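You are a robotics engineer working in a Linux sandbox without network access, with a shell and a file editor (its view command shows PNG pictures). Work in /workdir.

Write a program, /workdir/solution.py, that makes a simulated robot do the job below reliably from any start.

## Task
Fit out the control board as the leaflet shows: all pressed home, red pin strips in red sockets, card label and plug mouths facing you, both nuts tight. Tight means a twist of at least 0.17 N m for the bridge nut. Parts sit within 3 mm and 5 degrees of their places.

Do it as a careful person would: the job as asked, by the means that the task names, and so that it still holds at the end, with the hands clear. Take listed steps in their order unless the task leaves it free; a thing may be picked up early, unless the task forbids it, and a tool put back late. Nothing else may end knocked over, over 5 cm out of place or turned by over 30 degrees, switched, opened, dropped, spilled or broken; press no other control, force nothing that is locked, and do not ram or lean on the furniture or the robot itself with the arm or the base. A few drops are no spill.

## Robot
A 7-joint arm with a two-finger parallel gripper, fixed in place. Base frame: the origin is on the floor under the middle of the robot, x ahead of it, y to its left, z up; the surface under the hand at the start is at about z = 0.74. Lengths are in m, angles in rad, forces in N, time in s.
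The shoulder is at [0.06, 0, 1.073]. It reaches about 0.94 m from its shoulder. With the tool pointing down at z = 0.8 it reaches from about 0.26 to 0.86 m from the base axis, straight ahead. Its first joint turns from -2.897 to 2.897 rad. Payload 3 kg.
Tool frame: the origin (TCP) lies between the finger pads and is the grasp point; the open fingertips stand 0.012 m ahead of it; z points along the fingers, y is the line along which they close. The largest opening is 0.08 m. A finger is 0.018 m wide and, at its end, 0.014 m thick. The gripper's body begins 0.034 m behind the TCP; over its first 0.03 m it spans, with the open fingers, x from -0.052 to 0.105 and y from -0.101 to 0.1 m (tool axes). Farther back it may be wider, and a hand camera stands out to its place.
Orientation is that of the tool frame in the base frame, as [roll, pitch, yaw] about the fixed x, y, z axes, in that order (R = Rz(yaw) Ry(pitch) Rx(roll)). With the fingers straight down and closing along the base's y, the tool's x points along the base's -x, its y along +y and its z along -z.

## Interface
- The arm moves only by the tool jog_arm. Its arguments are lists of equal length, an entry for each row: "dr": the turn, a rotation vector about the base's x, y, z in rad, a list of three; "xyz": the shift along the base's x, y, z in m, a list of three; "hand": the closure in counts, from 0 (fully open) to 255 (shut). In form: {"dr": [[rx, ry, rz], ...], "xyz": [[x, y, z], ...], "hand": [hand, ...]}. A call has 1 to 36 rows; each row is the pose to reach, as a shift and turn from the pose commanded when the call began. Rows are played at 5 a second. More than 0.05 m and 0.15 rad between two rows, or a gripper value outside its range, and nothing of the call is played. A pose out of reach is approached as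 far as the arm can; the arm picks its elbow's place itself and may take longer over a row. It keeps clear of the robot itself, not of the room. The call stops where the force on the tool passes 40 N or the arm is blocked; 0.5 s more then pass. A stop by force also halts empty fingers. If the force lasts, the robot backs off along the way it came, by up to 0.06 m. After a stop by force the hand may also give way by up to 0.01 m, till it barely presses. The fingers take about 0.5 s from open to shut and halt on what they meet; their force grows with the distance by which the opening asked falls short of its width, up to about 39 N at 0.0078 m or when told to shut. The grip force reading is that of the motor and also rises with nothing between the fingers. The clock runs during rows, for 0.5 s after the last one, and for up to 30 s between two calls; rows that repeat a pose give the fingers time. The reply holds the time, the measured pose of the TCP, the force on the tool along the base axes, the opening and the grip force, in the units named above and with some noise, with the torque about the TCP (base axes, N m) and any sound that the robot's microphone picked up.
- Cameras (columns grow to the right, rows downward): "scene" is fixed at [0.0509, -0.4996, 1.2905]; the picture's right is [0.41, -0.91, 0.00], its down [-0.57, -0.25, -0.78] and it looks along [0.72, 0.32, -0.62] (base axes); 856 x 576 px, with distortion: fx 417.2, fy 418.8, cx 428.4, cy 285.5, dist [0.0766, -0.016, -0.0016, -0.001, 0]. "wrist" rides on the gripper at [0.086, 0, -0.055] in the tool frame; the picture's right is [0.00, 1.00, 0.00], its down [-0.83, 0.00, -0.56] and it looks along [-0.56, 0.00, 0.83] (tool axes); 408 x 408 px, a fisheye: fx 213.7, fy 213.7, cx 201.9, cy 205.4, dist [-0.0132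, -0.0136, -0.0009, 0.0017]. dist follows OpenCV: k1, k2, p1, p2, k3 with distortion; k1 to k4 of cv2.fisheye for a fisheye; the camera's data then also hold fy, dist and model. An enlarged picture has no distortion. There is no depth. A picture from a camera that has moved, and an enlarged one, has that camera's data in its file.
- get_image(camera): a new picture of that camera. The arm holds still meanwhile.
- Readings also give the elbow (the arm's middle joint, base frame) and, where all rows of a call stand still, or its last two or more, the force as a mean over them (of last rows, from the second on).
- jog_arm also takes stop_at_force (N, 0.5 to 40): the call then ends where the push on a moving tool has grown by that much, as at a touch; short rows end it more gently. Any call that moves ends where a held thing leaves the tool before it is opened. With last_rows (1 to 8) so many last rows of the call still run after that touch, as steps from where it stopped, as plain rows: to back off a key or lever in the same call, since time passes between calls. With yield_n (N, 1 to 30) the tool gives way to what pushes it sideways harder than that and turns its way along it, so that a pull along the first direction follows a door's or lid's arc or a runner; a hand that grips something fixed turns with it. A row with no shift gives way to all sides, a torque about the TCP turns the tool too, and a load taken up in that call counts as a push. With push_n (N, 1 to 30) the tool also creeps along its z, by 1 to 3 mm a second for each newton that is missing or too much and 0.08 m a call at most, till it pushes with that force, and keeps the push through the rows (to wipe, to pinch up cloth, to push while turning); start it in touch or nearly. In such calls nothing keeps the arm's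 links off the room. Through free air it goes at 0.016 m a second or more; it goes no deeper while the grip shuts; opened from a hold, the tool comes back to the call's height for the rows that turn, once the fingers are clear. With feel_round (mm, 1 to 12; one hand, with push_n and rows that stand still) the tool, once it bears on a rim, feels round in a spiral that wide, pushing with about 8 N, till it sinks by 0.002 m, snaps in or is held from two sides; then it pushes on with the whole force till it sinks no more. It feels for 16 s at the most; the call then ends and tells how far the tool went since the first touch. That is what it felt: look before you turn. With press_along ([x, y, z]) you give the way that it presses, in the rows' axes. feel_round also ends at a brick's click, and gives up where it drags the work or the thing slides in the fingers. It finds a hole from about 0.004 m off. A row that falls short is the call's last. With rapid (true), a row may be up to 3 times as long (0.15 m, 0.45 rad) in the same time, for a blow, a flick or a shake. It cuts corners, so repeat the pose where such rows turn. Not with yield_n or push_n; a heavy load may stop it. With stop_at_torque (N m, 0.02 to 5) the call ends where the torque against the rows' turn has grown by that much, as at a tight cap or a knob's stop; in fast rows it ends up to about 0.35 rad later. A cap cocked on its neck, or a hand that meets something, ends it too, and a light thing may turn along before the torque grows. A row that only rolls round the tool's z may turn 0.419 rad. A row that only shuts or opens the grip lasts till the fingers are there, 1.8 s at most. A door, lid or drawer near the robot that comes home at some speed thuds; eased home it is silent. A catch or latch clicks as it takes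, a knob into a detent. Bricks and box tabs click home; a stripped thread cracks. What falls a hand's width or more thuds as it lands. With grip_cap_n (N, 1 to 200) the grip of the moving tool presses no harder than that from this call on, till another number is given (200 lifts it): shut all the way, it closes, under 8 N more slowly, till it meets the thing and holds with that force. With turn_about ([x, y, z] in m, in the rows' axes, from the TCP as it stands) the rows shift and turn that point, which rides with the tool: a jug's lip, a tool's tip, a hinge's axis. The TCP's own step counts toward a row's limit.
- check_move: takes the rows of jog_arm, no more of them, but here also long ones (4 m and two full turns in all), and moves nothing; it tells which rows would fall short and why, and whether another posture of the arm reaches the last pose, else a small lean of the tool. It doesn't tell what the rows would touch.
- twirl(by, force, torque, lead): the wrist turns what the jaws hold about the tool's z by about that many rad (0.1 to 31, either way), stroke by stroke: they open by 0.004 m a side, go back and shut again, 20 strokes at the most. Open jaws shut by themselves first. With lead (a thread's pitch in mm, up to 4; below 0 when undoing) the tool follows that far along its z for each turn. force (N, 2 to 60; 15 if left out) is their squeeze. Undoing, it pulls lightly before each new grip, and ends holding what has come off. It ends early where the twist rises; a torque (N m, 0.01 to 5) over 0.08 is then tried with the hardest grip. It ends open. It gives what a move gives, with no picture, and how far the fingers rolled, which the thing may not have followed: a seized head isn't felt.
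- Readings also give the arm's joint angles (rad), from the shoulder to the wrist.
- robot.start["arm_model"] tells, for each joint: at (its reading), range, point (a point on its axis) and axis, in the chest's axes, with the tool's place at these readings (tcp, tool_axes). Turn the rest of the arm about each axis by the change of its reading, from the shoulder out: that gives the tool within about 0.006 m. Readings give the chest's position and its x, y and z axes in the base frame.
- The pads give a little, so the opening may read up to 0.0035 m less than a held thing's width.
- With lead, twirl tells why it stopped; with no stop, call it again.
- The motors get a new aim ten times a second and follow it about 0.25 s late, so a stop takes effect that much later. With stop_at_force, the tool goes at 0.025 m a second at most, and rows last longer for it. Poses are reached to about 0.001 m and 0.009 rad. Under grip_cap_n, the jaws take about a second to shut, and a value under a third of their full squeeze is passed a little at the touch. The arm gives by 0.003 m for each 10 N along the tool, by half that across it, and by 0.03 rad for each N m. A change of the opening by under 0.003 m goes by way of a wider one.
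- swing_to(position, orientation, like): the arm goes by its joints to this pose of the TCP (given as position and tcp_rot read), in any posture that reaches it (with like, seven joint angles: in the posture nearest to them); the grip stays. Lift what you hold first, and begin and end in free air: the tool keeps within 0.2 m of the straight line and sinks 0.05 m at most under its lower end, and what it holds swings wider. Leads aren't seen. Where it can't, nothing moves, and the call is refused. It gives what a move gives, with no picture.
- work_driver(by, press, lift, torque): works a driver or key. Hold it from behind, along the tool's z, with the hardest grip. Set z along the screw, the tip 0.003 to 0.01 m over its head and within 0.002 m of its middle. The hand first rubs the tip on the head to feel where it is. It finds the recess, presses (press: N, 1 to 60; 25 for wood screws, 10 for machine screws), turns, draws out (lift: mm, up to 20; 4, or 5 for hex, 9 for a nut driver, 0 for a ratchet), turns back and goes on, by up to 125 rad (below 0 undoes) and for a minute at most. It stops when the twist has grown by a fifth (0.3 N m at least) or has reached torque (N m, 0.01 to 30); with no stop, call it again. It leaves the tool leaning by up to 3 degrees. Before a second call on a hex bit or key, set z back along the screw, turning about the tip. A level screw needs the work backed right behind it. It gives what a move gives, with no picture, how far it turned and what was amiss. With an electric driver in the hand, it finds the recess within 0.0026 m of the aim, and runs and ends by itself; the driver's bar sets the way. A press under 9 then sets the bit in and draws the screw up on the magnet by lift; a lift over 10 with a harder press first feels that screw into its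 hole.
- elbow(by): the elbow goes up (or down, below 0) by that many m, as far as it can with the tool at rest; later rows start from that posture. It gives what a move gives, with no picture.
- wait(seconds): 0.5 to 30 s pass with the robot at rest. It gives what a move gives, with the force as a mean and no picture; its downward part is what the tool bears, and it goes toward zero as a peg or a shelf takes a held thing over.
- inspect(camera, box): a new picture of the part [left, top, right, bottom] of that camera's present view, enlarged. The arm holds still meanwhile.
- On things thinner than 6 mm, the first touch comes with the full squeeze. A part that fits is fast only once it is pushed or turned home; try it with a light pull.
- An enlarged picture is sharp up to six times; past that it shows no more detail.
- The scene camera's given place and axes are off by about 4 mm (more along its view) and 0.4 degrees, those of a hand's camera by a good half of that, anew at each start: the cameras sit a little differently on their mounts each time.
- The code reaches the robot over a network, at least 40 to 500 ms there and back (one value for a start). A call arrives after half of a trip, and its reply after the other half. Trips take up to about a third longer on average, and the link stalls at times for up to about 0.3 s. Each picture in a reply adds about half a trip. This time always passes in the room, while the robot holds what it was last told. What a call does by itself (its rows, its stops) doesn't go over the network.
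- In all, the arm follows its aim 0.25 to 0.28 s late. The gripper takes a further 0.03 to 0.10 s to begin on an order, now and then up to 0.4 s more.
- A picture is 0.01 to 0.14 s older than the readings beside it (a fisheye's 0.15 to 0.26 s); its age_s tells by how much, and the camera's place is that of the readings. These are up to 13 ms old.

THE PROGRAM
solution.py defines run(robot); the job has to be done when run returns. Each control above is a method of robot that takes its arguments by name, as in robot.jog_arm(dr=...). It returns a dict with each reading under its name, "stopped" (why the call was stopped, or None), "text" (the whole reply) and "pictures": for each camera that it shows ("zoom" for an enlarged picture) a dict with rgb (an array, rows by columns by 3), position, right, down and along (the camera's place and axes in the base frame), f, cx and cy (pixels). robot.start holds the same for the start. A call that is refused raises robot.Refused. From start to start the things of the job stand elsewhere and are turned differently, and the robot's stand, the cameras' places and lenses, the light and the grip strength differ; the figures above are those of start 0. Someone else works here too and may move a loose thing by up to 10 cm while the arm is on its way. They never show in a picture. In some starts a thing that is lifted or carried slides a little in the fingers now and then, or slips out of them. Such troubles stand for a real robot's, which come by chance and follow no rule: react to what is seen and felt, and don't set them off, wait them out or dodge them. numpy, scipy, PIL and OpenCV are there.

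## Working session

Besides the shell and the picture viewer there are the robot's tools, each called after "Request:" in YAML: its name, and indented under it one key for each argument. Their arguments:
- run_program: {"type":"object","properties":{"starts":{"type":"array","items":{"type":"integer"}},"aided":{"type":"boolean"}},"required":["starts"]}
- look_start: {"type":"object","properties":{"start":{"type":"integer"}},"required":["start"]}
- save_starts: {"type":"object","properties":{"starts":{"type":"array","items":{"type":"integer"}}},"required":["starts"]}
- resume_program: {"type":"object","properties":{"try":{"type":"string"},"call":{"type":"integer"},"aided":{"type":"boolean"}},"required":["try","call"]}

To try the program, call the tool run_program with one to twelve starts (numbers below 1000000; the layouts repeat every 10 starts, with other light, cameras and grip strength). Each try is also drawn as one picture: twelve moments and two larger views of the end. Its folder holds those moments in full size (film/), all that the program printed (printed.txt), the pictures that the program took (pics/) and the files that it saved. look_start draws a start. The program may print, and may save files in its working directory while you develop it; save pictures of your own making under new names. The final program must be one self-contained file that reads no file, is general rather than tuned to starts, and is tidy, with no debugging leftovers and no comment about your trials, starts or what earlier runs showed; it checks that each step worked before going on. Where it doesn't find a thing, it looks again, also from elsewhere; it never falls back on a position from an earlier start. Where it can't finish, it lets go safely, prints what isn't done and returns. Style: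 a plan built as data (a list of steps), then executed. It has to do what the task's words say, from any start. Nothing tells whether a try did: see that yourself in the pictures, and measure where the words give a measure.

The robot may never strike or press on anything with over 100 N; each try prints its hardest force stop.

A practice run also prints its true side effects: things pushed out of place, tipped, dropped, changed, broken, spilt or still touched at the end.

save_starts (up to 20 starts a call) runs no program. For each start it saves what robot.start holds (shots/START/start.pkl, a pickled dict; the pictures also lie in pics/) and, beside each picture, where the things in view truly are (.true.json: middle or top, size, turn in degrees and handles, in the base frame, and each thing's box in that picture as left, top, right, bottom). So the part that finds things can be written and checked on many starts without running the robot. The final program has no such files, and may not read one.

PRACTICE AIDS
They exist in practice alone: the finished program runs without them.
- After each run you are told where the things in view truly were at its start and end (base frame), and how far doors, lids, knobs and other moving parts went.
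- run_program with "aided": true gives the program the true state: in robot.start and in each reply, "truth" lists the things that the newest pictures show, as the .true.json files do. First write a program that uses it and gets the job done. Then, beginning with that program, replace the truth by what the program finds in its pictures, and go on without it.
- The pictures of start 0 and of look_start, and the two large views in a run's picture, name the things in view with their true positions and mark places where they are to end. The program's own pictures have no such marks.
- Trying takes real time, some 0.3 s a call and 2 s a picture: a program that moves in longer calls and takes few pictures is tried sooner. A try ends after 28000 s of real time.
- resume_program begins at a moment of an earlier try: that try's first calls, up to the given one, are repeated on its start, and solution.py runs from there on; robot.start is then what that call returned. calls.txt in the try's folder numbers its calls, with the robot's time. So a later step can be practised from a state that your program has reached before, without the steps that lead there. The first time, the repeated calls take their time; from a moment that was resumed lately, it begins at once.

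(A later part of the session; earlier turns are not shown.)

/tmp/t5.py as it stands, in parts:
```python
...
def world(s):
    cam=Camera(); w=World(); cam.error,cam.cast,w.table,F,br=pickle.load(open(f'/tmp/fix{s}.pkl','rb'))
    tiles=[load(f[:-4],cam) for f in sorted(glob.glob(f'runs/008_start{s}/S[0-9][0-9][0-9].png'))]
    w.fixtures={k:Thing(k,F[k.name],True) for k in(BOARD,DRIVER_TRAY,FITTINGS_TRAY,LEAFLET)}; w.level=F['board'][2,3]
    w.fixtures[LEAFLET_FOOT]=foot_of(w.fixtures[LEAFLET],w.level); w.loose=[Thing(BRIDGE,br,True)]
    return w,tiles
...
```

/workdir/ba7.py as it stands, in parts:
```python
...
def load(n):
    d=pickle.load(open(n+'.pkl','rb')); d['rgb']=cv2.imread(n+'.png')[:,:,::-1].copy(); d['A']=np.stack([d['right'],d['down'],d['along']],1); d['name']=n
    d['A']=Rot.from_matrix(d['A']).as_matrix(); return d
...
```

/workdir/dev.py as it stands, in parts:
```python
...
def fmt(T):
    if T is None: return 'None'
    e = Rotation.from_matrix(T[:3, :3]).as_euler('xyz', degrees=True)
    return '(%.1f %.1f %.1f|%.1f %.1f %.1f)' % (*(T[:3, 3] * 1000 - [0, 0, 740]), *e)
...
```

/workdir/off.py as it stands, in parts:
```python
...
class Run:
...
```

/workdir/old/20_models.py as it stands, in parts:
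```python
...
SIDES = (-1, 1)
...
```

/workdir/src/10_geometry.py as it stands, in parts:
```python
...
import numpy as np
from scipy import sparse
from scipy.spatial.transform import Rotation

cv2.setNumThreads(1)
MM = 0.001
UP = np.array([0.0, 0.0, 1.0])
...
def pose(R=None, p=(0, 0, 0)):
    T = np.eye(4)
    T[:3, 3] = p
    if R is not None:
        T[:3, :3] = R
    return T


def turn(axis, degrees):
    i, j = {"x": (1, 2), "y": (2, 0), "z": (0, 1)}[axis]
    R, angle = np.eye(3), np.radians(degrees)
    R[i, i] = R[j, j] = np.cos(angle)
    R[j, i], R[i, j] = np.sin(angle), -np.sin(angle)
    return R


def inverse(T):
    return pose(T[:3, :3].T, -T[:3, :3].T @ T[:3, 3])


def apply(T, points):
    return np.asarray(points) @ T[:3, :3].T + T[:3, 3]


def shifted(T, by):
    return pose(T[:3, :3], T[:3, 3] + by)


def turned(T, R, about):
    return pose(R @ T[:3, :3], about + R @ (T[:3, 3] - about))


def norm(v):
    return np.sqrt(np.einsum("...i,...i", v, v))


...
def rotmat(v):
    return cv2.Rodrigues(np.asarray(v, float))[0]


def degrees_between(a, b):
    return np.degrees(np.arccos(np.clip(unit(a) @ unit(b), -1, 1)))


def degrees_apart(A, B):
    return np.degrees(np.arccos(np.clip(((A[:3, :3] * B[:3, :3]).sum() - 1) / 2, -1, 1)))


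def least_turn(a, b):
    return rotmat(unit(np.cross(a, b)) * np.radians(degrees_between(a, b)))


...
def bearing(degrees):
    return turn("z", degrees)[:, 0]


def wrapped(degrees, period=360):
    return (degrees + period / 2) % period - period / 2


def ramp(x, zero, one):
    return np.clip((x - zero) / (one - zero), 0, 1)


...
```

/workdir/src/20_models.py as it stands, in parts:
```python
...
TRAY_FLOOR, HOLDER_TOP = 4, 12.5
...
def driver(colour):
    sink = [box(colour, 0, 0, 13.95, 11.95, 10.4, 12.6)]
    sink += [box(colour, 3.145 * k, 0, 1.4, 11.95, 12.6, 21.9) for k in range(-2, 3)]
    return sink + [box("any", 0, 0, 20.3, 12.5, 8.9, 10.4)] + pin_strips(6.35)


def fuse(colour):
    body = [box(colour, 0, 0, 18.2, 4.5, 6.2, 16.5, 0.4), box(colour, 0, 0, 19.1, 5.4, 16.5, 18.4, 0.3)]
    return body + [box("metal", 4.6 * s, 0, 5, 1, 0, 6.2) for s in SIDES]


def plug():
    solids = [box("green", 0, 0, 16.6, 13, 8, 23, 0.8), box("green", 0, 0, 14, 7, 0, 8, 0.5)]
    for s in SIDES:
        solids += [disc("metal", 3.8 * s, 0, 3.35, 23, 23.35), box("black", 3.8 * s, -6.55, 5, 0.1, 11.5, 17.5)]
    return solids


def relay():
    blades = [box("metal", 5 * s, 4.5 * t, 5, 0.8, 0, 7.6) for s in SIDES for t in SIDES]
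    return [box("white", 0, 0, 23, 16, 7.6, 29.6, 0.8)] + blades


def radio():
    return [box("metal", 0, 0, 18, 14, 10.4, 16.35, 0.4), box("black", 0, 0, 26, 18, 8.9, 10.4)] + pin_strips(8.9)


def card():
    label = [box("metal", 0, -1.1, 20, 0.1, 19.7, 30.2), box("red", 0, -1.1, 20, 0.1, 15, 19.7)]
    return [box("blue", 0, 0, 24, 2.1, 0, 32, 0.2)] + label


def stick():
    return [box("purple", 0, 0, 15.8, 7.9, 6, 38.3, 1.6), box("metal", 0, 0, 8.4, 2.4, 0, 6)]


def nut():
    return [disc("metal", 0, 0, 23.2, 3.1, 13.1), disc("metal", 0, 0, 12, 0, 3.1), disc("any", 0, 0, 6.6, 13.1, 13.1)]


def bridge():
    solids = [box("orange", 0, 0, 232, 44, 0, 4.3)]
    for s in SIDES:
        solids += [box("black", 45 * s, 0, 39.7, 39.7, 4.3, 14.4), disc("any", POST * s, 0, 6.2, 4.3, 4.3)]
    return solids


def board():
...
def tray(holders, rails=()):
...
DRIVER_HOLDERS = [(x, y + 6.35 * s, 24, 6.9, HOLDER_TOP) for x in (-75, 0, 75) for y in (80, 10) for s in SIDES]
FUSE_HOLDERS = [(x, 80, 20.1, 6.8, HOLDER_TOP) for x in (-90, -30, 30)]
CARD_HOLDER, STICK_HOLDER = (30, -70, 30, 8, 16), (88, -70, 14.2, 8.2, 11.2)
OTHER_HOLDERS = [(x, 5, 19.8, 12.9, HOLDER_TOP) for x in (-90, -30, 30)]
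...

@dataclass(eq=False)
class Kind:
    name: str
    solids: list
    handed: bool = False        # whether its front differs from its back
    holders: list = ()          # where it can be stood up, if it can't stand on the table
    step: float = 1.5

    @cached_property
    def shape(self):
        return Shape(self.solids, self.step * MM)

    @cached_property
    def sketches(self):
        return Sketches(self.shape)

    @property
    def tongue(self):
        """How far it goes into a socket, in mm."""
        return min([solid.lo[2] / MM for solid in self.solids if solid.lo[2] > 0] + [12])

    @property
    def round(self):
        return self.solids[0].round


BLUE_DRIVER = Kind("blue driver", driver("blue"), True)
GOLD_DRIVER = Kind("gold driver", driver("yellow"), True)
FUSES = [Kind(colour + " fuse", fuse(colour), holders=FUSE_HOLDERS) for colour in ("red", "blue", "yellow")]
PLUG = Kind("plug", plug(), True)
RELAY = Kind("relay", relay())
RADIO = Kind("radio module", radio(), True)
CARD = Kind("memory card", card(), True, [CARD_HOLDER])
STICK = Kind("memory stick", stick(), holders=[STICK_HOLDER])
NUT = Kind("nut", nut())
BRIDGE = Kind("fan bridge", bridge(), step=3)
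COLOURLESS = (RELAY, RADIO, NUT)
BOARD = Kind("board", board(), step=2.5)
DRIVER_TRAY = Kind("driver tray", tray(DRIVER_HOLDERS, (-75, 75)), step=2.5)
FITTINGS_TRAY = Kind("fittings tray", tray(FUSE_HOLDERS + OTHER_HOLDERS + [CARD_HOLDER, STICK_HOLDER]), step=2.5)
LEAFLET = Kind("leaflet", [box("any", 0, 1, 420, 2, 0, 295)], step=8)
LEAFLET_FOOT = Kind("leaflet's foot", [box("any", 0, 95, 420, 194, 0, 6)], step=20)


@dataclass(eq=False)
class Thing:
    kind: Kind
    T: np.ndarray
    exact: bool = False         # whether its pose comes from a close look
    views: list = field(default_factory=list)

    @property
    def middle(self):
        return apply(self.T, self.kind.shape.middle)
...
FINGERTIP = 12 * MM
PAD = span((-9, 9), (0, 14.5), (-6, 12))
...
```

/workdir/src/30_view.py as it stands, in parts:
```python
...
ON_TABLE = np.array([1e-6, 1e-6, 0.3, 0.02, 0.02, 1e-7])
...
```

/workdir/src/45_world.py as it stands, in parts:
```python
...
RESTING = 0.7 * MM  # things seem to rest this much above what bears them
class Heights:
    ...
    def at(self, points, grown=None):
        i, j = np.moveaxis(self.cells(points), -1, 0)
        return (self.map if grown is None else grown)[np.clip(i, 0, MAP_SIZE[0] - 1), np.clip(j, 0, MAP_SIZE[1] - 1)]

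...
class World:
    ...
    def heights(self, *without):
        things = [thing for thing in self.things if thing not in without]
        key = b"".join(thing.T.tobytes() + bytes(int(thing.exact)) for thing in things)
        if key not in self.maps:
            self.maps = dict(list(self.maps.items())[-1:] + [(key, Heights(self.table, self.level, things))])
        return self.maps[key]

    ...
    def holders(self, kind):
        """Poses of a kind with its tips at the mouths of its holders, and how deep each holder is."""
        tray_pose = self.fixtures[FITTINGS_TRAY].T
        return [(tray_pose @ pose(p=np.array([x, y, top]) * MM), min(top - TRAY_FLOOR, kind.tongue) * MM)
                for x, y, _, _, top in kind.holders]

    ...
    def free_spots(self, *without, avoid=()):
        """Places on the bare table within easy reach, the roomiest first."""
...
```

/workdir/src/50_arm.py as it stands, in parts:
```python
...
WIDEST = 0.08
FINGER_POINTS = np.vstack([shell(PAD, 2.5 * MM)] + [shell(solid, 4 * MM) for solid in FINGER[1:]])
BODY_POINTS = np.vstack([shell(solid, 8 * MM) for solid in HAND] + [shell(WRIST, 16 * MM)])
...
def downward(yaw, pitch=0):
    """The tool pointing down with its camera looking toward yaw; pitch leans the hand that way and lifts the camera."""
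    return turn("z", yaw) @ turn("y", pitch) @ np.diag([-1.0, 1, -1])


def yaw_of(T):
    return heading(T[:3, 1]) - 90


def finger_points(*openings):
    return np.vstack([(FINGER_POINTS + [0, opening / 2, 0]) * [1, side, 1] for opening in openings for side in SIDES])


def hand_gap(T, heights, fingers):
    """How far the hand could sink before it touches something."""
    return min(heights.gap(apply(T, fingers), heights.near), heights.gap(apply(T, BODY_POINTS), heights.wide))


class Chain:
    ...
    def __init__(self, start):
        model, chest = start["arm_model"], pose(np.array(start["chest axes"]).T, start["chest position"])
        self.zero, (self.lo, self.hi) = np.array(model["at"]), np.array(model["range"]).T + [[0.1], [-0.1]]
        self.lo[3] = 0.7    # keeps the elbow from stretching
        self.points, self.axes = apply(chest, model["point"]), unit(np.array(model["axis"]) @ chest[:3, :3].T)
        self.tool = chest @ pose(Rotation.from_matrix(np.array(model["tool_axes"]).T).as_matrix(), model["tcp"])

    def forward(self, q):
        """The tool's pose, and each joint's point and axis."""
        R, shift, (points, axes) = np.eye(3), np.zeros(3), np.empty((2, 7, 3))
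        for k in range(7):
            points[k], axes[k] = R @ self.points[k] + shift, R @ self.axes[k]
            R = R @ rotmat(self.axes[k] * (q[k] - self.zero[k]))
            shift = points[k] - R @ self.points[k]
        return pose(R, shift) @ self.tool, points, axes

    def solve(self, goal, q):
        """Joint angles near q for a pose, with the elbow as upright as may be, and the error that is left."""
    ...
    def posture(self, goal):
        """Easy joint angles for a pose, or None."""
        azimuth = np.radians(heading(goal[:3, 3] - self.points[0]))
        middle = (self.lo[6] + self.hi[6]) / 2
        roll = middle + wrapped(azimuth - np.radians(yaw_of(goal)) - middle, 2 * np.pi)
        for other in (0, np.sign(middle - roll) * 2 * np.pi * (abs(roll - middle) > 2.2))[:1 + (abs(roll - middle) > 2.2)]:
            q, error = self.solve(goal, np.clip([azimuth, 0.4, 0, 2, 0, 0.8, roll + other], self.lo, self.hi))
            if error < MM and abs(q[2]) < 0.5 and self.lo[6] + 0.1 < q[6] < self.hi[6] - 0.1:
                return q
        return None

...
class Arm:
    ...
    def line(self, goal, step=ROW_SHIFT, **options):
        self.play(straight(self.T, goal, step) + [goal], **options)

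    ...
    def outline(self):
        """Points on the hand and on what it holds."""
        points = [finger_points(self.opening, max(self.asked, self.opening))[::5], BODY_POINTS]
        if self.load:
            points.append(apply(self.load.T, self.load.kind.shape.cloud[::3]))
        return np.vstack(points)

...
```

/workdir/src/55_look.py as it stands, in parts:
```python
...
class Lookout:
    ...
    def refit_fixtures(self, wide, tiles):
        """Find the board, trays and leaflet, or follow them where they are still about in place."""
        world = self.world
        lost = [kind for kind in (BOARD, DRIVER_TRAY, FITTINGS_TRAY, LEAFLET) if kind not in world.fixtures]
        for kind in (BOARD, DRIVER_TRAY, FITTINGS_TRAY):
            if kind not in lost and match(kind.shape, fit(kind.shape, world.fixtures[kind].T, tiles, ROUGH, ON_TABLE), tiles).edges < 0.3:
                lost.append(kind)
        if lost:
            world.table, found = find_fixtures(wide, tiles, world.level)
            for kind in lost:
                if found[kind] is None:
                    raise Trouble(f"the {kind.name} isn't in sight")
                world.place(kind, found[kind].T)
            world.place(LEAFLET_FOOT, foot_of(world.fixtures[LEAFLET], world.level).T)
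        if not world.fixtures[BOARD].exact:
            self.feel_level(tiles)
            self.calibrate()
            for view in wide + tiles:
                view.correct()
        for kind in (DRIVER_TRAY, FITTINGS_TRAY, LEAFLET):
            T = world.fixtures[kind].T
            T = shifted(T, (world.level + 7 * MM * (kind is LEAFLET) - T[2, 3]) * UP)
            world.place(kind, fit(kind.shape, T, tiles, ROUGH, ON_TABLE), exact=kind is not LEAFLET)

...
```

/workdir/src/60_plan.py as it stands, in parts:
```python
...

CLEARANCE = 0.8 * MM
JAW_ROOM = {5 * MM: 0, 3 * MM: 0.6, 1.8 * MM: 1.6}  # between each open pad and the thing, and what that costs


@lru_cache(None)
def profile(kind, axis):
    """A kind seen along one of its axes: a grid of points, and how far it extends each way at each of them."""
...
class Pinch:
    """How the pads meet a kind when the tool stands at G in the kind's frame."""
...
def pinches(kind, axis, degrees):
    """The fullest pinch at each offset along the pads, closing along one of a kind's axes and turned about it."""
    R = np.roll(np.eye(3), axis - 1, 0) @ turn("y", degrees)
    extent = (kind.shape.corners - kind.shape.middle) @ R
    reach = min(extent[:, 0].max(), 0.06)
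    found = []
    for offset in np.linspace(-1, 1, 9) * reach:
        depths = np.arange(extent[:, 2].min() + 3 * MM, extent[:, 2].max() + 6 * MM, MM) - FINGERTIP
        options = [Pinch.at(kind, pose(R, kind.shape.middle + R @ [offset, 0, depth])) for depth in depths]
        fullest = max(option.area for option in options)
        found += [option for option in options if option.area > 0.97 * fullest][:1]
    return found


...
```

```bash
cd /workdir && python - <<'EOF'
import re
p='src/60_plan.py'; s=open(p).read()
head=s[:s.index('@dataclass\nclass Move:')]
head=head.replace('''JAW_ROOM = {5 * MM: 0, 3 * MM: 0.6, 1.8 * MM: 1.6}  # between each open pad and the thing, and what that costs
''','''JAW_ROOM = {5 * MM: 0, 3 * MM: 0.6, 1.8 * MM: 1.6}  # between each open pad and the thing, and what that costs
EASY_FIT, EASY_TURN, EASY_CARRY, DARING = 3, 9.2, 6, 30  # what a move may cost
''').replace('''@lru_cache(None)
def pinches(kind, axis, degrees):''','''def closing_along(axis, degrees):
    """The tool's attitude in a kind's frame when it closes along one of the kind's axes and is turned about it."""
    return np.roll(np.eye(3), axis - 1, 0) @ turn("y", degrees)


@lru_cache(None)
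def pinches(kind, axis, degrees):''').replace('''    """The fullest pinch at each offset along the pads, closing along one of a kind's axes and turned about it."""
    R = np.roll(np.eye(3), axis - 1, 0) @ turn("y", degrees)
''','''    """The fullest pinch at each offset along the pads."""
    R = closing_along(axis, degrees)
''')
tail='''@dataclass
class Move:
    """Take a thing, which has the pose start once the jaws have shut, and bring it to the pose goal."""
    thing: Thing
    start: np.ndarray
    pinch: Pinch
    opening: float
    goal: np.ndarray
    way: str    # into its "socket", into a "holder", onto the "table", or by a "drag"
    cost: float = 0.0


def tilt_of(R):
    return degrees_between(R[:3, 2], -UP)


def squared(R):
    """The nearest attitude in which one of a thing's axes is vertical."""
    axis = R[:3, np.abs(R[2, :3]).argmax()]
    return least_turn(axis, UP * np.sign(axis[2])) @ R[:3, :3]


def resting(kind, R, spot):
    middle = R @ kind.shape.middle
    return pose(R, spot - [middle[0], middle[1], (kind.shape.corners @ R[2]).min() - RESTING])


def safe_lean(kind, R, hinge):
    """How far a kind that stands in attitude R may lean about a level hinge and still drop back on its feet."""
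    corners = (kind.shape.corners - kind.shape.middle) @ R.T
    feet = corners[corners[:, 2] < corners[:, 2].min() + MM]
    return 0.62 * np.degrees(np.arctan2(np.abs(feet @ np.cross(hinge, UP)).max(), -feet[0, 2]))


def breadth(thing, tool):
    """The opening that just spans a thing."""
    return 2 * np.abs(apply(inverse(tool) @ thing.T, thing.kind.shape.corners)[:, 1]).max()


def attitudes(thing, axes, shoving):
    """Ways to shut the jaws on a thing: cost, its pose afterwards, the closing axis and the tool's turn about that.

    When shoving, the jaws come askew or off centre, and turn or sweep the thing as they shut.
    """
    spins = range(0, 180, 15) if thing.kind.round and thing.tilt < 30 else (0,)
    skews, asides = (range(-45, 46, 15), (0, -13, 13, -25, 25)) if shoving else ((0,), (0,))
    for spin, axis, skew, aside in itertools.product(spins, axes, skews, asides):
        T = turned(thing.T @ pose(turn("z", spin)), turn("z", skew), thing.middle)
        closing = T[:3, axis]
        if abs(closing[2]) < 0.45:
            if abs(closing[2]) * np.ptp(thing.kind.shape.corners[:, axis]) < MM:
                T = turned(T, least_turn(closing, closing * [1, 1, 0]), thing.middle)
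            for degrees in range(0, 360, 3):
                tilt = tilt_of(T[:3, :3] @ closing_along(axis, degrees))
                if tilt < 56:
                    yield tilt / 25 + abs(skew) / 15 + abs(aside) / 10, shifted(T, aside * MM * T[:3, axis]), axis, degrees


def carrying(kind):
    """The cost of a grip that only has to carry the thing."""
    return lambda pinch: np.inf if pinch.area < 8 else (
        16 / np.sqrt(pinch.area) + 2 * norm(pinch.centre - kind.shape.middle) / kind.shape.radius)


class Planner:
    """Finds the next move that brings a thing nearer to its seat on the board."""

    def __init__(self, world, chain, seat):
        self.world, self.chain, self.seat = world, chain, seat
        self.reached, self.prospects = {}, {}

    def next_move(self, things):
        """The simplest move for one of some like things; failing all, one that clears a neighbour away."""
        for tactic, limit in ((self.direct, EASY_FIT), (self.stand_up, EASY_TURN), (self.restage, EASY_CARRY),
                              (self.drag, EASY_CARRY), (self.direct, DARING), (self.stand_up, DARING),
                              (self.restage, DARING), (self.shove, DARING)):
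            for thing in things:
                if move := tactic(thing, self.world.heights(thing), limit):
                    return move
        for other in sorted(self.world.loose, key=lambda other: norm(other.middle - things[0].middle)):
            if other not in things and norm(other.middle - things[0].middle) < other.kind.shape.radius + 0.07:
                if move := self.restage(other, self.world.heights(other), DARING, onward=False):
                    return move
        return None

    def reaches(self, T, heights):
        if self.chain.spare(T) < 0:
            return False
        key = (np.round(T[:3, :3] * 40).astype(int).tobytes(), np.round(T[:3, 3] / 0.015).astype(int).tobytes())
        if key not in self.reached:
            self.reached[key] = self.chain.reaches(T, heights) and self.chain.posture(shifted(T, 0.05 * UP)) is not None
        return self.reached[key]

    def promising(self, kind, T, heights):
        """Whether there is an easy move for a thing that was set down so."""
        thing = Thing(kind, pose(squared(T), T[:3, 3]), True)
        key = np.round(thing.T * 500).astype(int).tobytes()
        if key not in self.prospects:
            self.prospects[key] = self.direct(thing, heights, EASY_FIT) or self.stand_up(thing, heights, EASY_TURN)
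        return self.prospects[key]

    def options(self, thing, heights, axes, goals, worth, shoving):
        """Grips that seem to leave room for the hand, each with its goals, the cheapest first."""
        options, shape = [], thing.kind.shape
        for (cost, T, axis, degrees), flip in itertools.product(attitudes(thing, axes, shoving), (0, 180)):
            G = pose(closing_along(axis, degrees) @ turn("z", flip), shape.middle)
            if self.chain.spare(T @ G) > -shape.radius and heights.gap(apply(T @ G, BODY_POINTS)) > -shape.radius:
                ends = sorted(goals(T, G), key=lambda end: end[0])
                options += [(cost + ends[0][0] + worth(pinch), cost, T, pinch.G @ pose(turn("z", flip)), pinch.width, ends)
                            for pinch in pinches(thing.kind, axis, degrees) if ends]
        return sorted(options, key=lambda option: option[0])

    def search(self, thing, heights, limit, way, axes, goals, worth, look_ahead=False, shoving=False):
        """The cheapest move to one of goals(T, G), which are (cost, pose); worth(pinch) is a grip's cost."""
        kind, best = thing.kind, None
        for least, base, T, G, width, ends in self.options(thing, heights, axes, goals, worth, shoving):
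            if least > limit - 0.2 * bool(best):
                break
            span = breadth(thing, T @ G)
            if span > WIDEST - 10 * MM:
                continue
            gaps = {room: hand_gap(T @ G, heights, finger_points(width, span + 2 * room)) for room in JAW_ROOM}
            room = next(room for room in JAW_ROOM if min(gaps[room], CLEARANCE) > min(max(gaps.values()), CLEARANCE) - 0.3 * MM)
            G = inverse(T) @ shifted(T @ G, max(CLEARANCE - gaps[room], 0) * UP)
            base += JAW_ROOM[room]
            if base + ends[0][0] + worth(Pinch.at(kind, G)) > limit or not self.reaches(T @ G, heights):
                continue
            for extra, goal in ends:
                gap = hand_gap(goal @ G, heights, finger_points(width, width + 2 * RELEASE))
                pinch = Pinch.at(kind, inverse(goal) @ shifted(goal @ G, max(CLEARANCE - gap, 0) * UP))
                if (base + extra + worth(pinch) < limit and self.reaches(goal @ pinch.G, heights)
                        and hand_gap(T @ pinch.G, heights, finger_points(pinch.width, span + 2 * room)) > CLEARANCE / 2
                        and (not look_ahead or self.promising(kind, goal, heights))):
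                    limit = base + extra + worth(pinch)
                    best = Move(thing, T, pinch, span + 2 * room, goal, way, limit)
                    break
        return best

    def direct(self, thing, heights, limit):
        """Straight into the socket, with a full grip across the thing's depth."""
        kind = thing.kind
        seats = [self.seat @ pose(turn("z", spin)) for spin in range(0, 360, 30 if kind.round else 360 if kind.handed else 180)]
        fullest, length = max(pinch.area for pinch in pinches(kind, 1, 180)), np.ptp(kind.shape.corners[:, 0])

        def goals(_, G):
            return [(tilt_of(G) / 10, seat) for seat in seats if tilt_of(G) < (1 if kind in (NUT, BRIDGE) else 25)]

        def worth(pinch):
            if pinch.area < 0.4 * fullest or abs(pinch.centre[0]) > 0.17 * length:
                return np.inf
            return 4 * (1 - pinch.area / fullest) + 13 * abs(pinch.centre[0]) / length

        return self.search(thing, heights, limit, "socket", [1], goals, worth) if thing.tilt < 60 else None

    def stand_up(self, thing, heights, limit):
        """Turn a lying thing a quarter, onto its feet or into a holder in a tray."""
        if thing.tilt < 45:
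            return None
        kind, spots = thing.kind, list(itertools.islice(self.world.free_spots(thing), 2))
        holding = bool(kind.holders) and thing.tilt < 135
        seats = [shifted(T, -depth * UP) @ pose(turn("z", spin)) for T, depth in self.world.holders(kind) for spin in (0, 180)
                 if heights.at(apply(T, kind.shape.corners * [1, 1, 0])).max() < T[2, 3] + 1.5 * MM]

        def goals(T, G):
            hinge, found = squared(T) @ G[:3, 1], []
            for side in SIDES:
                R = rotmat(side * hinge * np.pi / 2) @ squared(T)
                if R[2, 2] < squared(T)[2, 2] + 0.5:
                    continue
                for lean in np.arange(0, 10 if holding else safe_lean(kind, R, hinge), 3):
                    leaning = rotmat(-side * np.radians(lean) * hinge) @ R
                    tool = leaning @ G[:3, :3]
                    cost = lean / 4 + tilt_of(tool) / 25
                    if tilt_of(tool) > (42 if tool[2, 0] < 0 else 55):
                        continue
                    if holding:
                        found += [(cost, seat @ pose(R.T @ leaning)) for seat in seats]
                    else:
                        found += [(cost + abs(yaw) / 200 + k, resting(kind, turn("z", yaw - yaw_of(tool)) @ leaning, spot))
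                                  for k, spot in enumerate(spots) for yaw in (0, 45, -45, 90, -90)]
            return found

        return self.search(thing, heights, limit, "holder" if holding else "table", range(3), goals, carrying(kind), holding)

    def restage(self, thing, heights, limit, onward=True, shoving=False):
        """Lay a thing on the bare table; if it is to go onward, where it can be taken the right way."""
        kind, spots = thing.kind, itertools.islice(self.world.free_spots(thing), 3)
        if kind.holders and thing.tilt < 45:
            return None
        stages = [(k, resting(kind, turn("z", yaw) @ squared(thing.T), spot)) for k, spot in enumerate(spots) for yaw in range(0, 360, 30)]
        stages = [(k, T) for k, T in stages if heights.gap(apply(T, kind.shape.cloud), heights.far) > -13 * MM]

        def goals(_, G):
            return [(k / 2 + abs(wrapped(yaw_of(stage @ G))) / 200, stage) for k, stage in stages]

        look_ahead = onward and (thing.tilt < 45 or limit < DARING)
        return self.search(thing, heights, limit, "table", range(3), goals, carrying(kind), look_ahead, shoving)

    def shove(self, thing, heights, limit):
        return self.restage(thing, heights, limit, shoving=True)

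    def drag(self, thing, heights, limit):
        """Slide a flat thing under the shut fingertips to where the jaws fit round it."""
        cloud, tips = apply(thing.T, thing.kind.shape.cloud), finger_points(0)
        if np.ptp(cloud[:, 2]) > 9 * MM:
            return None
        over = np.r_[thing.middle[:2], cloud[:, 2].max() + FINGERTIP]
        tools = [pose(downward(yaw), over) @ pose(p=(x * MM, y * MM, 0))
                 for x, y in sorted(itertools.product((0, -3.5, 3.5, -7, 7), (0, -6, 6, -12, 12)), key=lambda at: np.hypot(*at))
                 for yaw in sorted(range(-180, 180, 15), key=abs)]
        tools = [T for T in tools if hand_gap(T, heights, tips) > 2 * MM and self.reaches(T, heights)]
        ring = np.array([radius * MM * bearing(a) for radius in range(12, 40, 3) for a in range(0, 360, 10)])
        ways = [np.outer(np.arange(3, length + 1, 3) * MM, bearing(a)) for length in (12, 21, 30, 45, 60) for a in range(0, 360, 15)]
        ways = [way for way in ways if heights.gap(cloud + way[:, None]).min() > -MM
                and heights.gap(cloud + way[-1], heights.near) > -MM]
        ways.sort(key=lambda way: np.mean(heights.at(thing.middle + way[-1] + ring) > thing.middle[2]) + norm(way[-1]))
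        for way in ways[:40:2] if tools else ():
            tool = next((T for T in tools if all(hand_gap(shifted(T, shift), heights, tips) > 2 * MM for shift in way[::-2])), None)
            goal = shifted(thing.T, way[-1])
            if tool is not None and self.restage(Thing(thing.kind, goal, True), heights, limit):
                return Move(thing, thing.T, Pinch(inverse(thing.T) @ tool), 0, goal, "drag")
        return None
'''
head=head.replace('CLEARANCE = 0.8 * MM\n','CLEARANCE, RELEASE = 0.8 * MM, 3 * MM\n')
open(p,'w').write(head+tail)

p='src/50_arm.py'; s=open(p).read()
s=s.replace('''def finger_points(*openings):
    return np.vstack([(FINGER_POINTS + [0, opening / 2, 0]) * [1, side, 1] for opening in openings for side in SIDES])
''','''def finger_points(least, most=0):
    """Points on the fingers as they move between two openings."""
    openings = np.linspace(least, most, int((most - least) / 0.028) + 2) if most > least else [least]
    return np.vstack([(FINGER_POINTS + [0, opening / 2, 0]) * [1, side, 1] for opening in openings for side in SIDES])
''')
s=s.replace('finger_points(self.opening, max(self.asked, self.opening))','finger_points(self.opening, self.asked)')
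s=s.replace('''        self.lo[3] = 0.7    # keeps the elbow from stretching
''','''        self.lo[3] = 0.65   # keeps the elbow from locking
''')
s=s.replace('''model["tcp"])

''','''model["tcp"])
        self.wrist = apply(inverse(self.tool), self.points[5])
        self.stretch = norm(self.forward(np.r_[self.zero[:3], self.lo[3:]])[1][5] - self.points[1])

    def spare(self, goal):
        """How much of the arm's stretch a pose leaves unused."""
        shoulder = apply(inverse(goal), self.points[1])
        return self.stretch - np.hypot(norm(shoulder[:2]) - norm(self.wrist[:2]), shoulder[2] - self.wrist[2])

''',1)
s=s.replace('''        for other in (0, np.sign(middle - roll) * 2 * np.pi * (abs(roll - middle) > 2.2))[:1 + (abs(roll - middle) > 2.2)]:
            q, error = self.solve(goal, np.clip([azimuth, 0.4, 0, 2, 0, 0.8, roll + other], self.lo, self.hi))
''','''        for seed in (roll, 2 * middle - roll) if abs(roll - middle) > 2.2 else (roll,):
            q, error = self.solve(goal, np.clip([azimuth, 0.4, 0, 2, 0, 0.8, seed], self.lo, self.hi))
''')
open(p,'w').write(s)

p='src/20_models.py'; s=open(p).read()
s=s.replace('''    holders: list = ()          # where it can be stood up, if it can't stand on the table''','''    holders: list = ()          # trays and their holders that it stands in, if it can't stand on the table''')
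a=s.index('BLUE_DRIVER = Kind'); b=s.index('LEAFLET = Kind')
s=s[:a]+'''BOARD = Kind("board", board(), step=2.5)
DRIVER_TRAY = Kind("driver tray", tray(DRIVER_HOLDERS, (-75, 75)), step=2.5)
FITTINGS_TRAY = Kind("fittings tray", tray(FUSE_HOLDERS + OTHER_HOLDERS + [CARD_HOLDER, STICK_HOLDER]), step=2.5)
BLADE_SLOTS = [(FITTINGS_TRAY, holder) for holder in FUSE_HOLDERS] + [(DRIVER_TRAY, holder) for holder in DRIVER_HOLDERS[::2]]
BLUE_DRIVER = Kind("blue driver", driver("blue"), True)
GOLD_DRIVER = Kind("gold driver", driver("yellow"), True)
FUSES = [Kind(colour + " fuse", fuse(colour), holders=BLADE_SLOTS) for colour in ("red", "blue", "yellow")]
PLUG = Kind("plug", plug(), True)
RELAY = Kind("relay", relay())
RADIO = Kind("radio module", radio(), True)
CARD = Kind("memory card", card(), True, [(FITTINGS_TRAY, CARD_HOLDER)])
STICK = Kind("memory stick", stick(), holders=[(FITTINGS_TRAY, STICK_HOLDER)])
NUT = Kind("nut", nut())
BRIDGE = Kind("fan bridge", bridge(), step=3)
COLOURLESS = (RELAY, RADIO, NUT)
'''+s[b:]
open(p,'w').write(s)
p='src/45_world.py'; s=open(p).read()
s=s.replace('''        tray_pose = self.fixtures[FITTINGS_TRAY].T
        return [(tray_pose @ pose(p=np.array([x, y, top]) * MM), min(top - TRAY_FLOOR, kind.tongue) * MM)
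                for x, y, _, _, top in kind.holders]''','''        return [(self.fixtures[owner].T @ pose(p=np.array([x, y, top]) * MM), min(top - TRAY_FLOOR, kind.tongue) * MM)
                for owner, (x, y, _, _, top) in kind.holders]''')
open(p,'w').write(s)
EOF
cat > /tmp/p1.py <<'EOF'
exec(open('/workdir/off.py').read())
def show(m): 
    W0=m.start@m.pinch.G; W1=m.goal@m.pinch.G; p=lambda W:np.degrees(np.arcsin(W[2,0]))
    if m.way=='drag': return 'drag%s'%np.round((m.goal-m.start)[:2,3]*1000)
    sk=degrees_apart(m.start,m.thing.T); sd=norm(apply(m.start,m.thing.kind.shape.middle)-m.thing.middle)*1000
    return '%s[%s p%.0f>%.0f a%.0f c%.1f%s]'%(m.way[:3],'xyz'[np.abs(m.pinch.G[:3,1]).argmax()],p(W0),p(W1),m.pinch.area,m.cost,' skew%.0f side%.0f'%(sk,sd) if sd>1 or(sk>10 and not m.thing.kind.round) else '')
for s in map(int,sys.argv[1:]):
    r=Run('02[01]_start%d'%s); W=r.world; t0=time.process_time(); out=[]
    for st in PLAN:
        S=W.fixtures[BOARD].T@pose(p=np.array([st.x,st.y,st.home])*MM); line=[]; t1=time.process_time()
        for it in range(5):
            things=[t for t in W.loose if t.kind is st.kind]
            m=things and Planner(W,r.chain,S).next_move(things)
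            if not m:
                line.append('NONE '+' '.join(fmt(t.T) for t in things))
                if things: W.loose.remove(things[0])
                break
            k=m.thing.kind; W.loose.remove(m.thing)
            if m.way!='socket' or m.cost>2.5: line.append(('' if k is st.kind else k.name)+show(m))
            if m.way=='socket': W.fitted.append(Thing(k,m.goal,True)); break
            T=m.goal; R=squared(T); W.loose.append(Thing(k,T if m.way=='drag' else pose(R,T[:3,3]) if m.way=='holder' else resting(k,R,np.r_[apply(T,k.shape.middle)[:2],W.level]),True))
        if line: out.append(st.kind.name[:6]+':'+' '.join(line)+' %.0fs'%(time.process_time()-t1))
    print(s,'%.0fs'%(time.process_time()-t0),*[o for o in out if len(o)>45 or 'NONE' in o or 'skew' in o],sep='\n   ',flush=True)
EOF
(python /tmp/p1.py 0 2 4 6 8 > /tmp/pa.txt 2>&1 &  python /tmp/p1.py 1 3 5 7 9 > /tmp/pb.txt 2>&1; wait); cat /tmp/pa.txt /tmp/pb.txt
```

```text
0
   68s
   yellow:drag[21. 21.] tab[x p-10>-6 a36 c3.5] hol[x p51>-36 a25 c8.0] 14s
2
   37s
   blue d:tab[x p44>51 a26 c5.2] tab[x p51>-39 a69 c6.5] 5s
   blue f:tab[x p33>33 a20 c5.2] hol[x p51>-36 a25 c8.0] 7s
   yellow:drag[ 0. 12.] tab[z p-1>0 a14 c5.6] hol[x p51>-36 a25 c8.0] 15s
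   radio :NONE  0s
4
   42s
   blue d:NONE (866.3 355.2 0.6|0.4 0.1 33.1) 3s
   red fu:drag[-21.   0.] tab[z p-1>0 a15 c5.5] hol[x p51>-36 a25 c8.0] 12s
   blue f:tab[x p-1>0 a57 c2.6] hol[x p51>-36 a25 c8.0] 6s
6
   42s
   blue d:tab[y p20>21 a71 c4.5 skew15 side0] 5s
   red fu:tab[x p-0>-3 a55 c2.7] hol[x p51>-36 a25 c8.0] 6s
   blue f:drag[21.  0.] tab[x p1>-3 a55 c2.7] hol[x p51>-36 a25 c8.0] 9s
   yellow:tab[x p-0>3 a55 c4.3] hol[x p51>-36 a25 c8.0] 9s
8
   31s
   red fu:drag[ 0. 30.] tab[x p1>3 a52 c2.8] hol[x p51>-36 a25 c8.0] 10s
   blue f:hol[x p-30>51 a20 c9.2] soc[y p-9>-9 a172 c2.6] 2s
   yellow:tab[z p-1>0 a15 c5.5] hol[x p51>-36 a25 c8.0] 5s
1
   88s
   gold d:tab[y p-13>3 a93 c2.8] tab[y p51>-39 a63 c7.4] 13s
   red fu:tab[x p-1>0 a57 c2.6] hol[x p51>-33 a24 c8.7] 12s
   blue f:tab[x p-1>6 a46 c2.9] hol[x p51>-33 a25 c8.7] 8s
   yellow:drag[  5. -20.] hol[x p-32>48 a23 c8.9] 13s
3
   48s
   red fu:tab[x p-5>-3 a28 c3.4] hol[x p51>-33 a24 c8.7] 15s
   yellow:tab[x p20>21 a33 c4.3] hol[x p51>-33 a24 c8.7] 13s
5
   48s
   blue d:tab[x p-1>6 a33 c3.2] tab[x p51>-39 a69 c7.7] 14s
   red fu:tab[x p-1>0 a57 c2.7] hol[x p51>-36 a25 c8.0] 5s
   blue f:tab[x p-1>0 a57 c2.6] hol[x p51>-36 a25 c8.0] 10s
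   yellow:tab[z p-1>-3 a15 c5.6] hol[x p51>-36 a25 c8.0] 8s
7
   34s
   blue f:tab[x p0>-3 a48 c2.8] hol[x p51>-36 a25 c8.0] 7s
   yellow:drag[-12. -43.] tab[x p0>3 a55 c2.7] hol[x p51>-36 a25 c8.0] 12s
9
   47s
   red fu:tab[x p-35>-33 a26 c5.0] hol[x p51>-33 a25 c8.7] 6s
   blue f:tab[x p10>-15 a40 c3.4] hol[x p51>-33 a25 c8.7] 13s
   yellow:tab[x p-1>0 a45 c3.1] hol[x p51>-33 a25 c8.7] 9s
   radio :tab[x p-1>-24 a28 c3.4] tab[x p-36>54 a18 c7.8] 11s
   relay:NONE  0s
```

```bash
cd /workdir && cat > /tmp/h4.py <<'EOF'
exec(open('/workdir/off.py').read())
r=Run('020_start4'); W=r.world; C=r.chain
t=min(W.loose,key=lambda t:norm(t.T[:2,3]-np.array([866,355])/1000)); L=W.fixtures[LEAFLET].T
print(fmt(L), np.round(t.middle*1000))
cloud=apply(t.T,t.kind.shape.cloud); Li=inverse(L); lo,hi=LEAFLET.solids[0].lo,LEAFLET.solids[0].hi
res=[]
for psi,tilt,roll,cam in itertools.product(range(-12,50,6),range(30,56,5),range(-40,41,10),(0,180)):
    R=downward(psi,-tilt)@turn('z',roll+cam)
    for aside in (0,15,28):
        left=R[:,1]*np.sign(R[1,1])
        for dz in (0,5,10,15):
          for short in (0,6,12):
            T=pose(R,t.middle+aside*MM*left+dz*MM*UP-short*MM*bearing(psi))
            if C.spare(T)<0: continue
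            loc=apply(inverse(T),cloud); n=((abs(loc[:,0])<.009)&(loc[:,2]<.012)&(loc[:,2]>-.006)).mean()
            if n<0.2: continue
            op=2*abs(loc[:,1]).max()+.004
            if op>.08: continue
            P=apply(T,np.vstack([BODY_POINTS,finger_points(op)[::4]]))
            if P[:,2].min()<W.level+.001: continue
            l=apply(Li,P); d=norm(np.maximum(np.maximum(lo-l,l-hi),0)).min()
            res.append((round(d*1000,1),psi,tilt,roll,cam,aside,dz,short,round(n,2),round(C.spare(T)*1000,1)))
res.sort(reverse=True)
print('d psi tilt roll cam aside dz short cover spare')
for x in res[:5]: print(x)
for roll in (0,10,-10,20,-20):
    print([x for x in res if x[3]==roll][:2])
EOF
python /tmp/h4.py; ls runs/020_start4 | head -20; ls start0/pics; ls shots 2>/dev/null | head -30
```

```text
(800.6 68.2 7.1|-28.7 -0.0 -88.1) [866. 355. 752.]
d psi tilt roll cam aside dz short cover spare
(np.float64(6.0), -12, 45, 30, 180, 0, 15, 6, np.float64(0.27), np.float64(1.3))
(np.float64(4.4), -12, 45, 20, 180, 0, 10, 12, np.float64(0.25), np.float64(4.4))
(np.float64(4.3), -12, 40, 20, 180, 0, 10, 12, np.float64(0.24), np.float64(0.5))
(np.float64(4.0), 48, 30, -10, 180, 28, 15, 0, np.float64(0.3), np.float64(3.2))
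(np.float64(3.5), 24, 30, -40, 180, 0, 15, 6, np.float64(0.25), np.float64(0.3))
[(np.float64(0.9), 48, 50, 0, 180, 15, 5, 0, np.float64(0.7), np.float64(9.6)), (np.float64(0.9), 48, 50, 0, 180, 0, 5, 0, np.float64(0.7), np.float64(3.6))]
[(np.float64(2.4), -12, 55, 10, 180, 0, 10, 12, np.float64(0.25), np.float64(9.1)), (np.float64(1.5), -12, 50, 10, 180, 0, 10, 12, np.float64(0.25), np.float64(7.2))]
[(np.float64(4.0), 48, 30, -10, 180, 28, 15, 0, np.float64(0.3), np.float64(3.2)), (np.float64(1.6), 48, 35, -10, 180, 15, 10, 0, np.float64(0.54), np.float64(1.8))]
[(np.float64(4.4), -12, 45, 20, 180, 0, 10, 12, np.float64(0.25), np.float64(4.4)), (np.float64(4.3), -12, 40, 20, 180, 0, 10, 12, np.float64(0.24), np.float64(0.5))]
[(np.float64(1.3), 42, 35, -20, 180, 15, 15, 6, np.float64(0.26), np.float64(11.0)), (np.float64(1.3), 36, 30, -20, 180, 15, 15, 6, np.float64(0.25), np.float64(5.3))]
calls.txt
film
film.png
log.txt
pics
printed.txt
solution.py
views.pkl
worlds.pkl
000_scene.json
000_scene.png
000_wrist.json
000_wrist.png
0
1
2
3
4
5
6
7
8
9
```

```bash
cd /workdir && python - <<'EOF'
p='src/60_plan.py'; s=open(p).read()
a=s.index('def attitudes(thing'); b=s.index('def carrying(kind)')
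s=s[:a]+'''def attitudes(thing, axes):
    """Ways to shut the jaws on a thing: its pose afterwards, the closing axis and the tool's turn about that."""
    spins = range(0, 180, 15) if thing.kind.round and thing.tilt < 30 else (0,)
    for spin, axis in itertools.product(spins, axes):
        T = thing.T @ pose(turn("z", spin))
        closing = T[:3, axis]
        if abs(closing[2]) * np.ptp(thing.kind.shape.corners[:, axis]) < MM and abs(closing[2]) < 0.45:
            T = turned(T, least_turn(closing, closing * [1, 1, 0]), thing.middle)
        for degrees in range(0, 360, 3):
            if abs(closing[2]) < 0.45 and tilt_of(T[:3, :3] @ closing_along(axis, degrees)) < 56:
                yield T, axis, degrees


'''+s[b:]
s=s.replace('(self.restage, DARING), (self.shove, DARING))','(self.restage, DARING), (self.snatch, DARING))')
s=s.replace('def options(self, thing, heights, axes, goals, worth, shoving):','def options(self, thing, heights, axes, goals, worth):')
s=s.replace('for (cost, T, axis, degrees), flip in itertools.product(attitudes(thing, axes, shoving), (0, 180)):','for (T, axis, degrees), flip in itertools.product(attitudes(thing, axes), (0, 180)):')
s=s.replace('''                ends = sorted(goals(T, G), key=lambda end: end[0])
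''','''                cost, ends = tilt_of(T @ G) / 25, sorted(goals(T, G), key=lambda end: end[0])
''')
s=s.replace('look_ahead=False, shoving=False):','look_ahead=False):').replace('goals, worth, shoving):','goals, worth):')
s=s.replace('onward=True, shoving=False):','onward=True):').replace('look_ahead, shoving)','look_ahead)')
a=s.index('    def shove(self'); b=s.index('    def drag(self')
s=s[:a]+'''    def snatch(self, thing, heights, limit):
        """Take a thing that is nearly out of reach any way at all, askew or off centre, and lay it on the bare table."""
        cloud = apply(thing.T, thing.kind.shape.cloud)

        def grip(lean_x, lean_y, yaw, *offset):
            T = pose(rotmat(np.radians([lean_x, lean_y, 0])) @ downward(yaw), thing.middle) @ pose(p=np.array(offset) * MM)
            local = apply(inverse(T), cloud)
            between = (np.abs(local[:, 0]) < PAD.hi[0]) & (local[:, 2] > PAD.lo[2]) & (local[:, 2] < PAD.hi[2])
            return T, between, local[between, 1], breadth(thing, T) + 6 * MM

        def cost(values):
            T, between, across, opening = grip(*values)
            fingers, body = apply(T, finger_points(0, opening)[::3]), apply(T, BODY_POINTS)
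            sunk = np.r_[heights.at(fingers, heights.near) - fingers[:, 2], heights.at(body, heights.wide) - body[:, 2]]
            faults = (np.clip(sunk / MM + 1.5, 0, 3).sum() / 10 + max(-self.chain.spare(T), 0) / MM
                      + max(opening - WIDEST, 0) / MM + 50 * max(0.2 - between.mean(), 0))
            if faults or not self.reaches(T, heights):
                return limit + 1 + faults
            askew = np.degrees(np.arccos(min(np.abs(T[:3, 1] @ thing.T[:3, :3]).max(), 1)))
            return 2 / between.mean() + askew / 10 + abs(across.mean()) / (10 * MM) + 6 * abs(T[2, 1])

        bounds = [(-55, 55), (-55, 55), (-180, 180), (-14, 14), (-30, 30), (-20, 8)]
        best = differential_evolution(cost, bounds, "rand1bin", maxiter=150, popsize=12, recombination=0.9, tol=0, polish=False)
        tool, between, across, opening = grip(*best.x)
        start = shifted(thing.T, -across.mean() * tool[:3, 1])
        pinch = Pinch(inverse(start) @ tool, between.sum(), np.ptp(across))
        for spot, yaw in itertools.product(self.world.free_spots(thing), (0, 180, 90, -90)):
            goal = resting(thing.kind, turn("z", yaw - yaw_of(tool)) @ start[:3, :3], spot)
            goal = shifted(goal, max(CLEARANCE - hand_gap(goal @ pinch.G, heights, finger_points(0, opening)), 0) * UP)
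            if best.fun < limit and goal[2, 3] < start[2, 3] + 0.01 and self.reaches(goal @ pinch.G, heights):
                return Move(thing, start, pinch, opening, goal, "table", best.fun)
        return None

'''+s[b:]
open(p,'w').write(s)
p='src/10_geometry.py'; s=open(p).read()
s=s.replace('from scipy import sparse\n','from scipy import sparse\nfrom scipy.optimize import differential_evolution\n')
open(p,'w').write(s)
p='src/55_look.py'; s=open(p).read()
s=s.replace('ROUGH, ON_TABLE), exact=kind is not LEAFLET)','ROUGH, ON_TABLE), exact=True)')
open(p,'w').write(s)
EOF
cat > /tmp/h5.py <<'EOF'
exec(open('/workdir/off.py').read())
for s,x,y in [(4,866,355),(4,866,355),(4,866,355),(0,881,337),(6,829,312)]:
    r=Run('02[01]_start%d'%s); W=r.world; W.fixtures[LEAFLET].exact=True
    t=min(W.loose,key=lambda t:norm(t.T[:2,3]-np.array([x,y])/1000))
    W.loose=[o for o in W.loose if o is t or o.kind is not t.kind]
    t0=time.process_time(); m=Planner(W,r.chain,np.eye(4)).snatch(t,W.heights(t),30)
    if m:
        T=m.start@m.pinch.G
        print(s,'%.0fs'%(time.process_time()-t0),'cost %.1f'%m.cost,'tilt %.0f roll %.0f'%(tilt_of(T),np.degrees(np.arcsin(T[2,1]))),'yaw %.0f'%yaw_of(T),np.round(apply(inverse(T),t.middle)*1000),'op %.0f'%(m.opening*1000),'cover %.2f'%(m.pinch.area/len(t.kind.shape.cloud)),'spare %.1f'%(1000*r.chain.spare(T)))
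    else: print(s,None)
EOF
python /tmp/h5.py; python - <<'EOF'
import json,glob
for s in (0,4,6):
    d=json.load(open(glob.glob(f'/workdir/shots/{s}/pics/*scene.true.json')[0]))
    d=d if isinstance(d,list) else d.get('things',d)
    print([x for x in d if 'leaf' in str(x)])
EOF
```

```text
[]
[]
[]Traceback (most recent call last):
    calc_energies = list(
        self._mapwrapper(self.func, parameters_pop[0:S])
    )
    return self.f(x, *self.args)
           ~~~~~~^^^^^^^^^^^^^^^
TypeError: Planner.snatch.<locals>.cost() takes 1 positional argument but 9 were given

The above exception was the direct cause of the following exception:

Traceback (most recent call last):
  File "/tmp/h5.py", line 6, in <module>
    t0=time.process_time(); m=Planner(W,r.chain,np.eye(4)).snatch(t,W.heights(t),30)
                              ~~~~~~~~~~~~~~~~~~~~~~~~~~~~~~~~~~~^^^^^^^^^^^^^^^^^^^
  File "/workdir/src/60_plan.py", line 288, in snatch
    best = differential_evolution(cost, bounds, "rand1bin", maxiter=150, popsize=12, recombination=0.9, tol=0, polish=False)
RuntimeError: The map-like callable must be of the form f(func, iterable), returning a sequence of numbers the same length as 'iterable'
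```

```bash
cd /workdir && sed -i 's/differential_evolution(cost, bounds, "rand1bin", /differential_evolution(cost, bounds, strategy="rand1bin", /' src/60_plan.py && python /tmp/h5.py 2>&1 | tail -8; grep -l -i leaf shots/0/pics/*.json; grep -i -o '.\{0,60\}leaf.\{0,200\}' shots/4/pics/*.true.json | head -3
```

```text
4 41s cost 8.4 tilt 49 roll -1 yaw -205 [ -1. -17.  10.] op 64 cover 0.59 spare 0.1
4 45s cost 8.4 tilt 49 roll 0 yaw -203 [ -2. -16.  10.] op 63 cover 0.59 spare 0.3
4 43s cost 8.3 tilt 53 roll -0 yaw -202 [ -5. -12.  10.] op 56 cover 0.55 spare 0.0
0 42s cost 3.9 tilt 52 roll -0 yaw -186 [ 0. -0.  9.] op 28 cover 0.61 spare 3.3
6 63s cost 3.4 tilt 43 roll -0 yaw -224 [-1.  0.  6.] op 23 cover 0.71 spare 0.1
```

```bash
cd /workdir && python - <<'EOF'
p='src/60_plan.py'; s=open(p).read()
s=s.replace('np.round(T[:3, :3] * 40).astype(int).tobytes(), np.round(T[:3, 3] / 0.015)','np.round(T[:3, :3] * 10).astype(int).tobytes(), np.round(T[:3, 3] / 0.02)')
s=s.replace('''            return 2 / between.mean() + askew / 10 + abs(across.mean()) / (10 * MM) + 6 * abs(T[2, 1])
''','''            return (2 / between.mean() + askew / 10 + abs(across.mean()) / (10 * MM) + 6 * abs(T[2, 1])
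                    + 3 * ramp(self.chain.spare(T), 6 * MM, 0))
''').replace('maxiter=150, popsize=12','maxiter=110, popsize=11')
open(p,'w').write(s)
EOF
python /tmp/h5.py 2>&1 | tail -8; cat runs/020_start4/calls.txt | head -12; ls runs/020_start4/pics | wc -l; grep -c "" runs/020_start4/calls.txt; tail -3 runs/020_start4/log.txt | cut -c1-200
```

```text
4 20s cost 10.3 tilt 49 roll -0 yaw -202 [ -2. -17.  12.] op 66 cover 0.44 spare 5.1
4 19s cost 9.3 tilt 51 roll 0 yaw -202 [ -2. -20.  10.] op 71 cover 0.55 spare 5.6
4 19s cost 10.4 tilt 50 roll -1 yaw -204 [ -2. -19.  11.] op 68 cover 0.53 spare 3.2
0 18s cost 7.2 tilt 52 roll 0 yaw -182 [-2.  3. 14.] op 35 cover 0.34 spare 7.0
6 39s cost 4.0 tilt 37 roll -3 yaw -224 [-3. -2.  6.] op 27 cover 0.69 spare 6.7
1 1.9 s jog_arm
2 2.9 s jog_arm
3 3.0 s get_image
4 3.2 s inspect
5 3.4 s inspect
6 3.5 s inspect
7 3.7 s inspect
8 7.4 s jog_arm
9 8.9 s swing_to
10 9.9 s jog_arm
11 10.0 s get_image
12 10.3 s inspect
200
178
 224.7  92.3 p96 identify [743. 466.   9.] [82, 89] nut s147 e0.23 c0.98 l179 dinf (745.9 458.7 11.5|103.5 63.5 12.2); radio module s-57 e0.29 c0.84 l290 d13 ;
 261.3  95.6 p98 identify [ 478. -390.    9.] [52, 54, 98] radio module s582 e0.93 c0.88 l674 d23 (478.0 -390.3 1.2|0.2 -0.5 -71.4); red fuse s-186 e0.38 c0.14 l423 dinf ;
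 261.3  95.7 p98 surveyed; missing []
```

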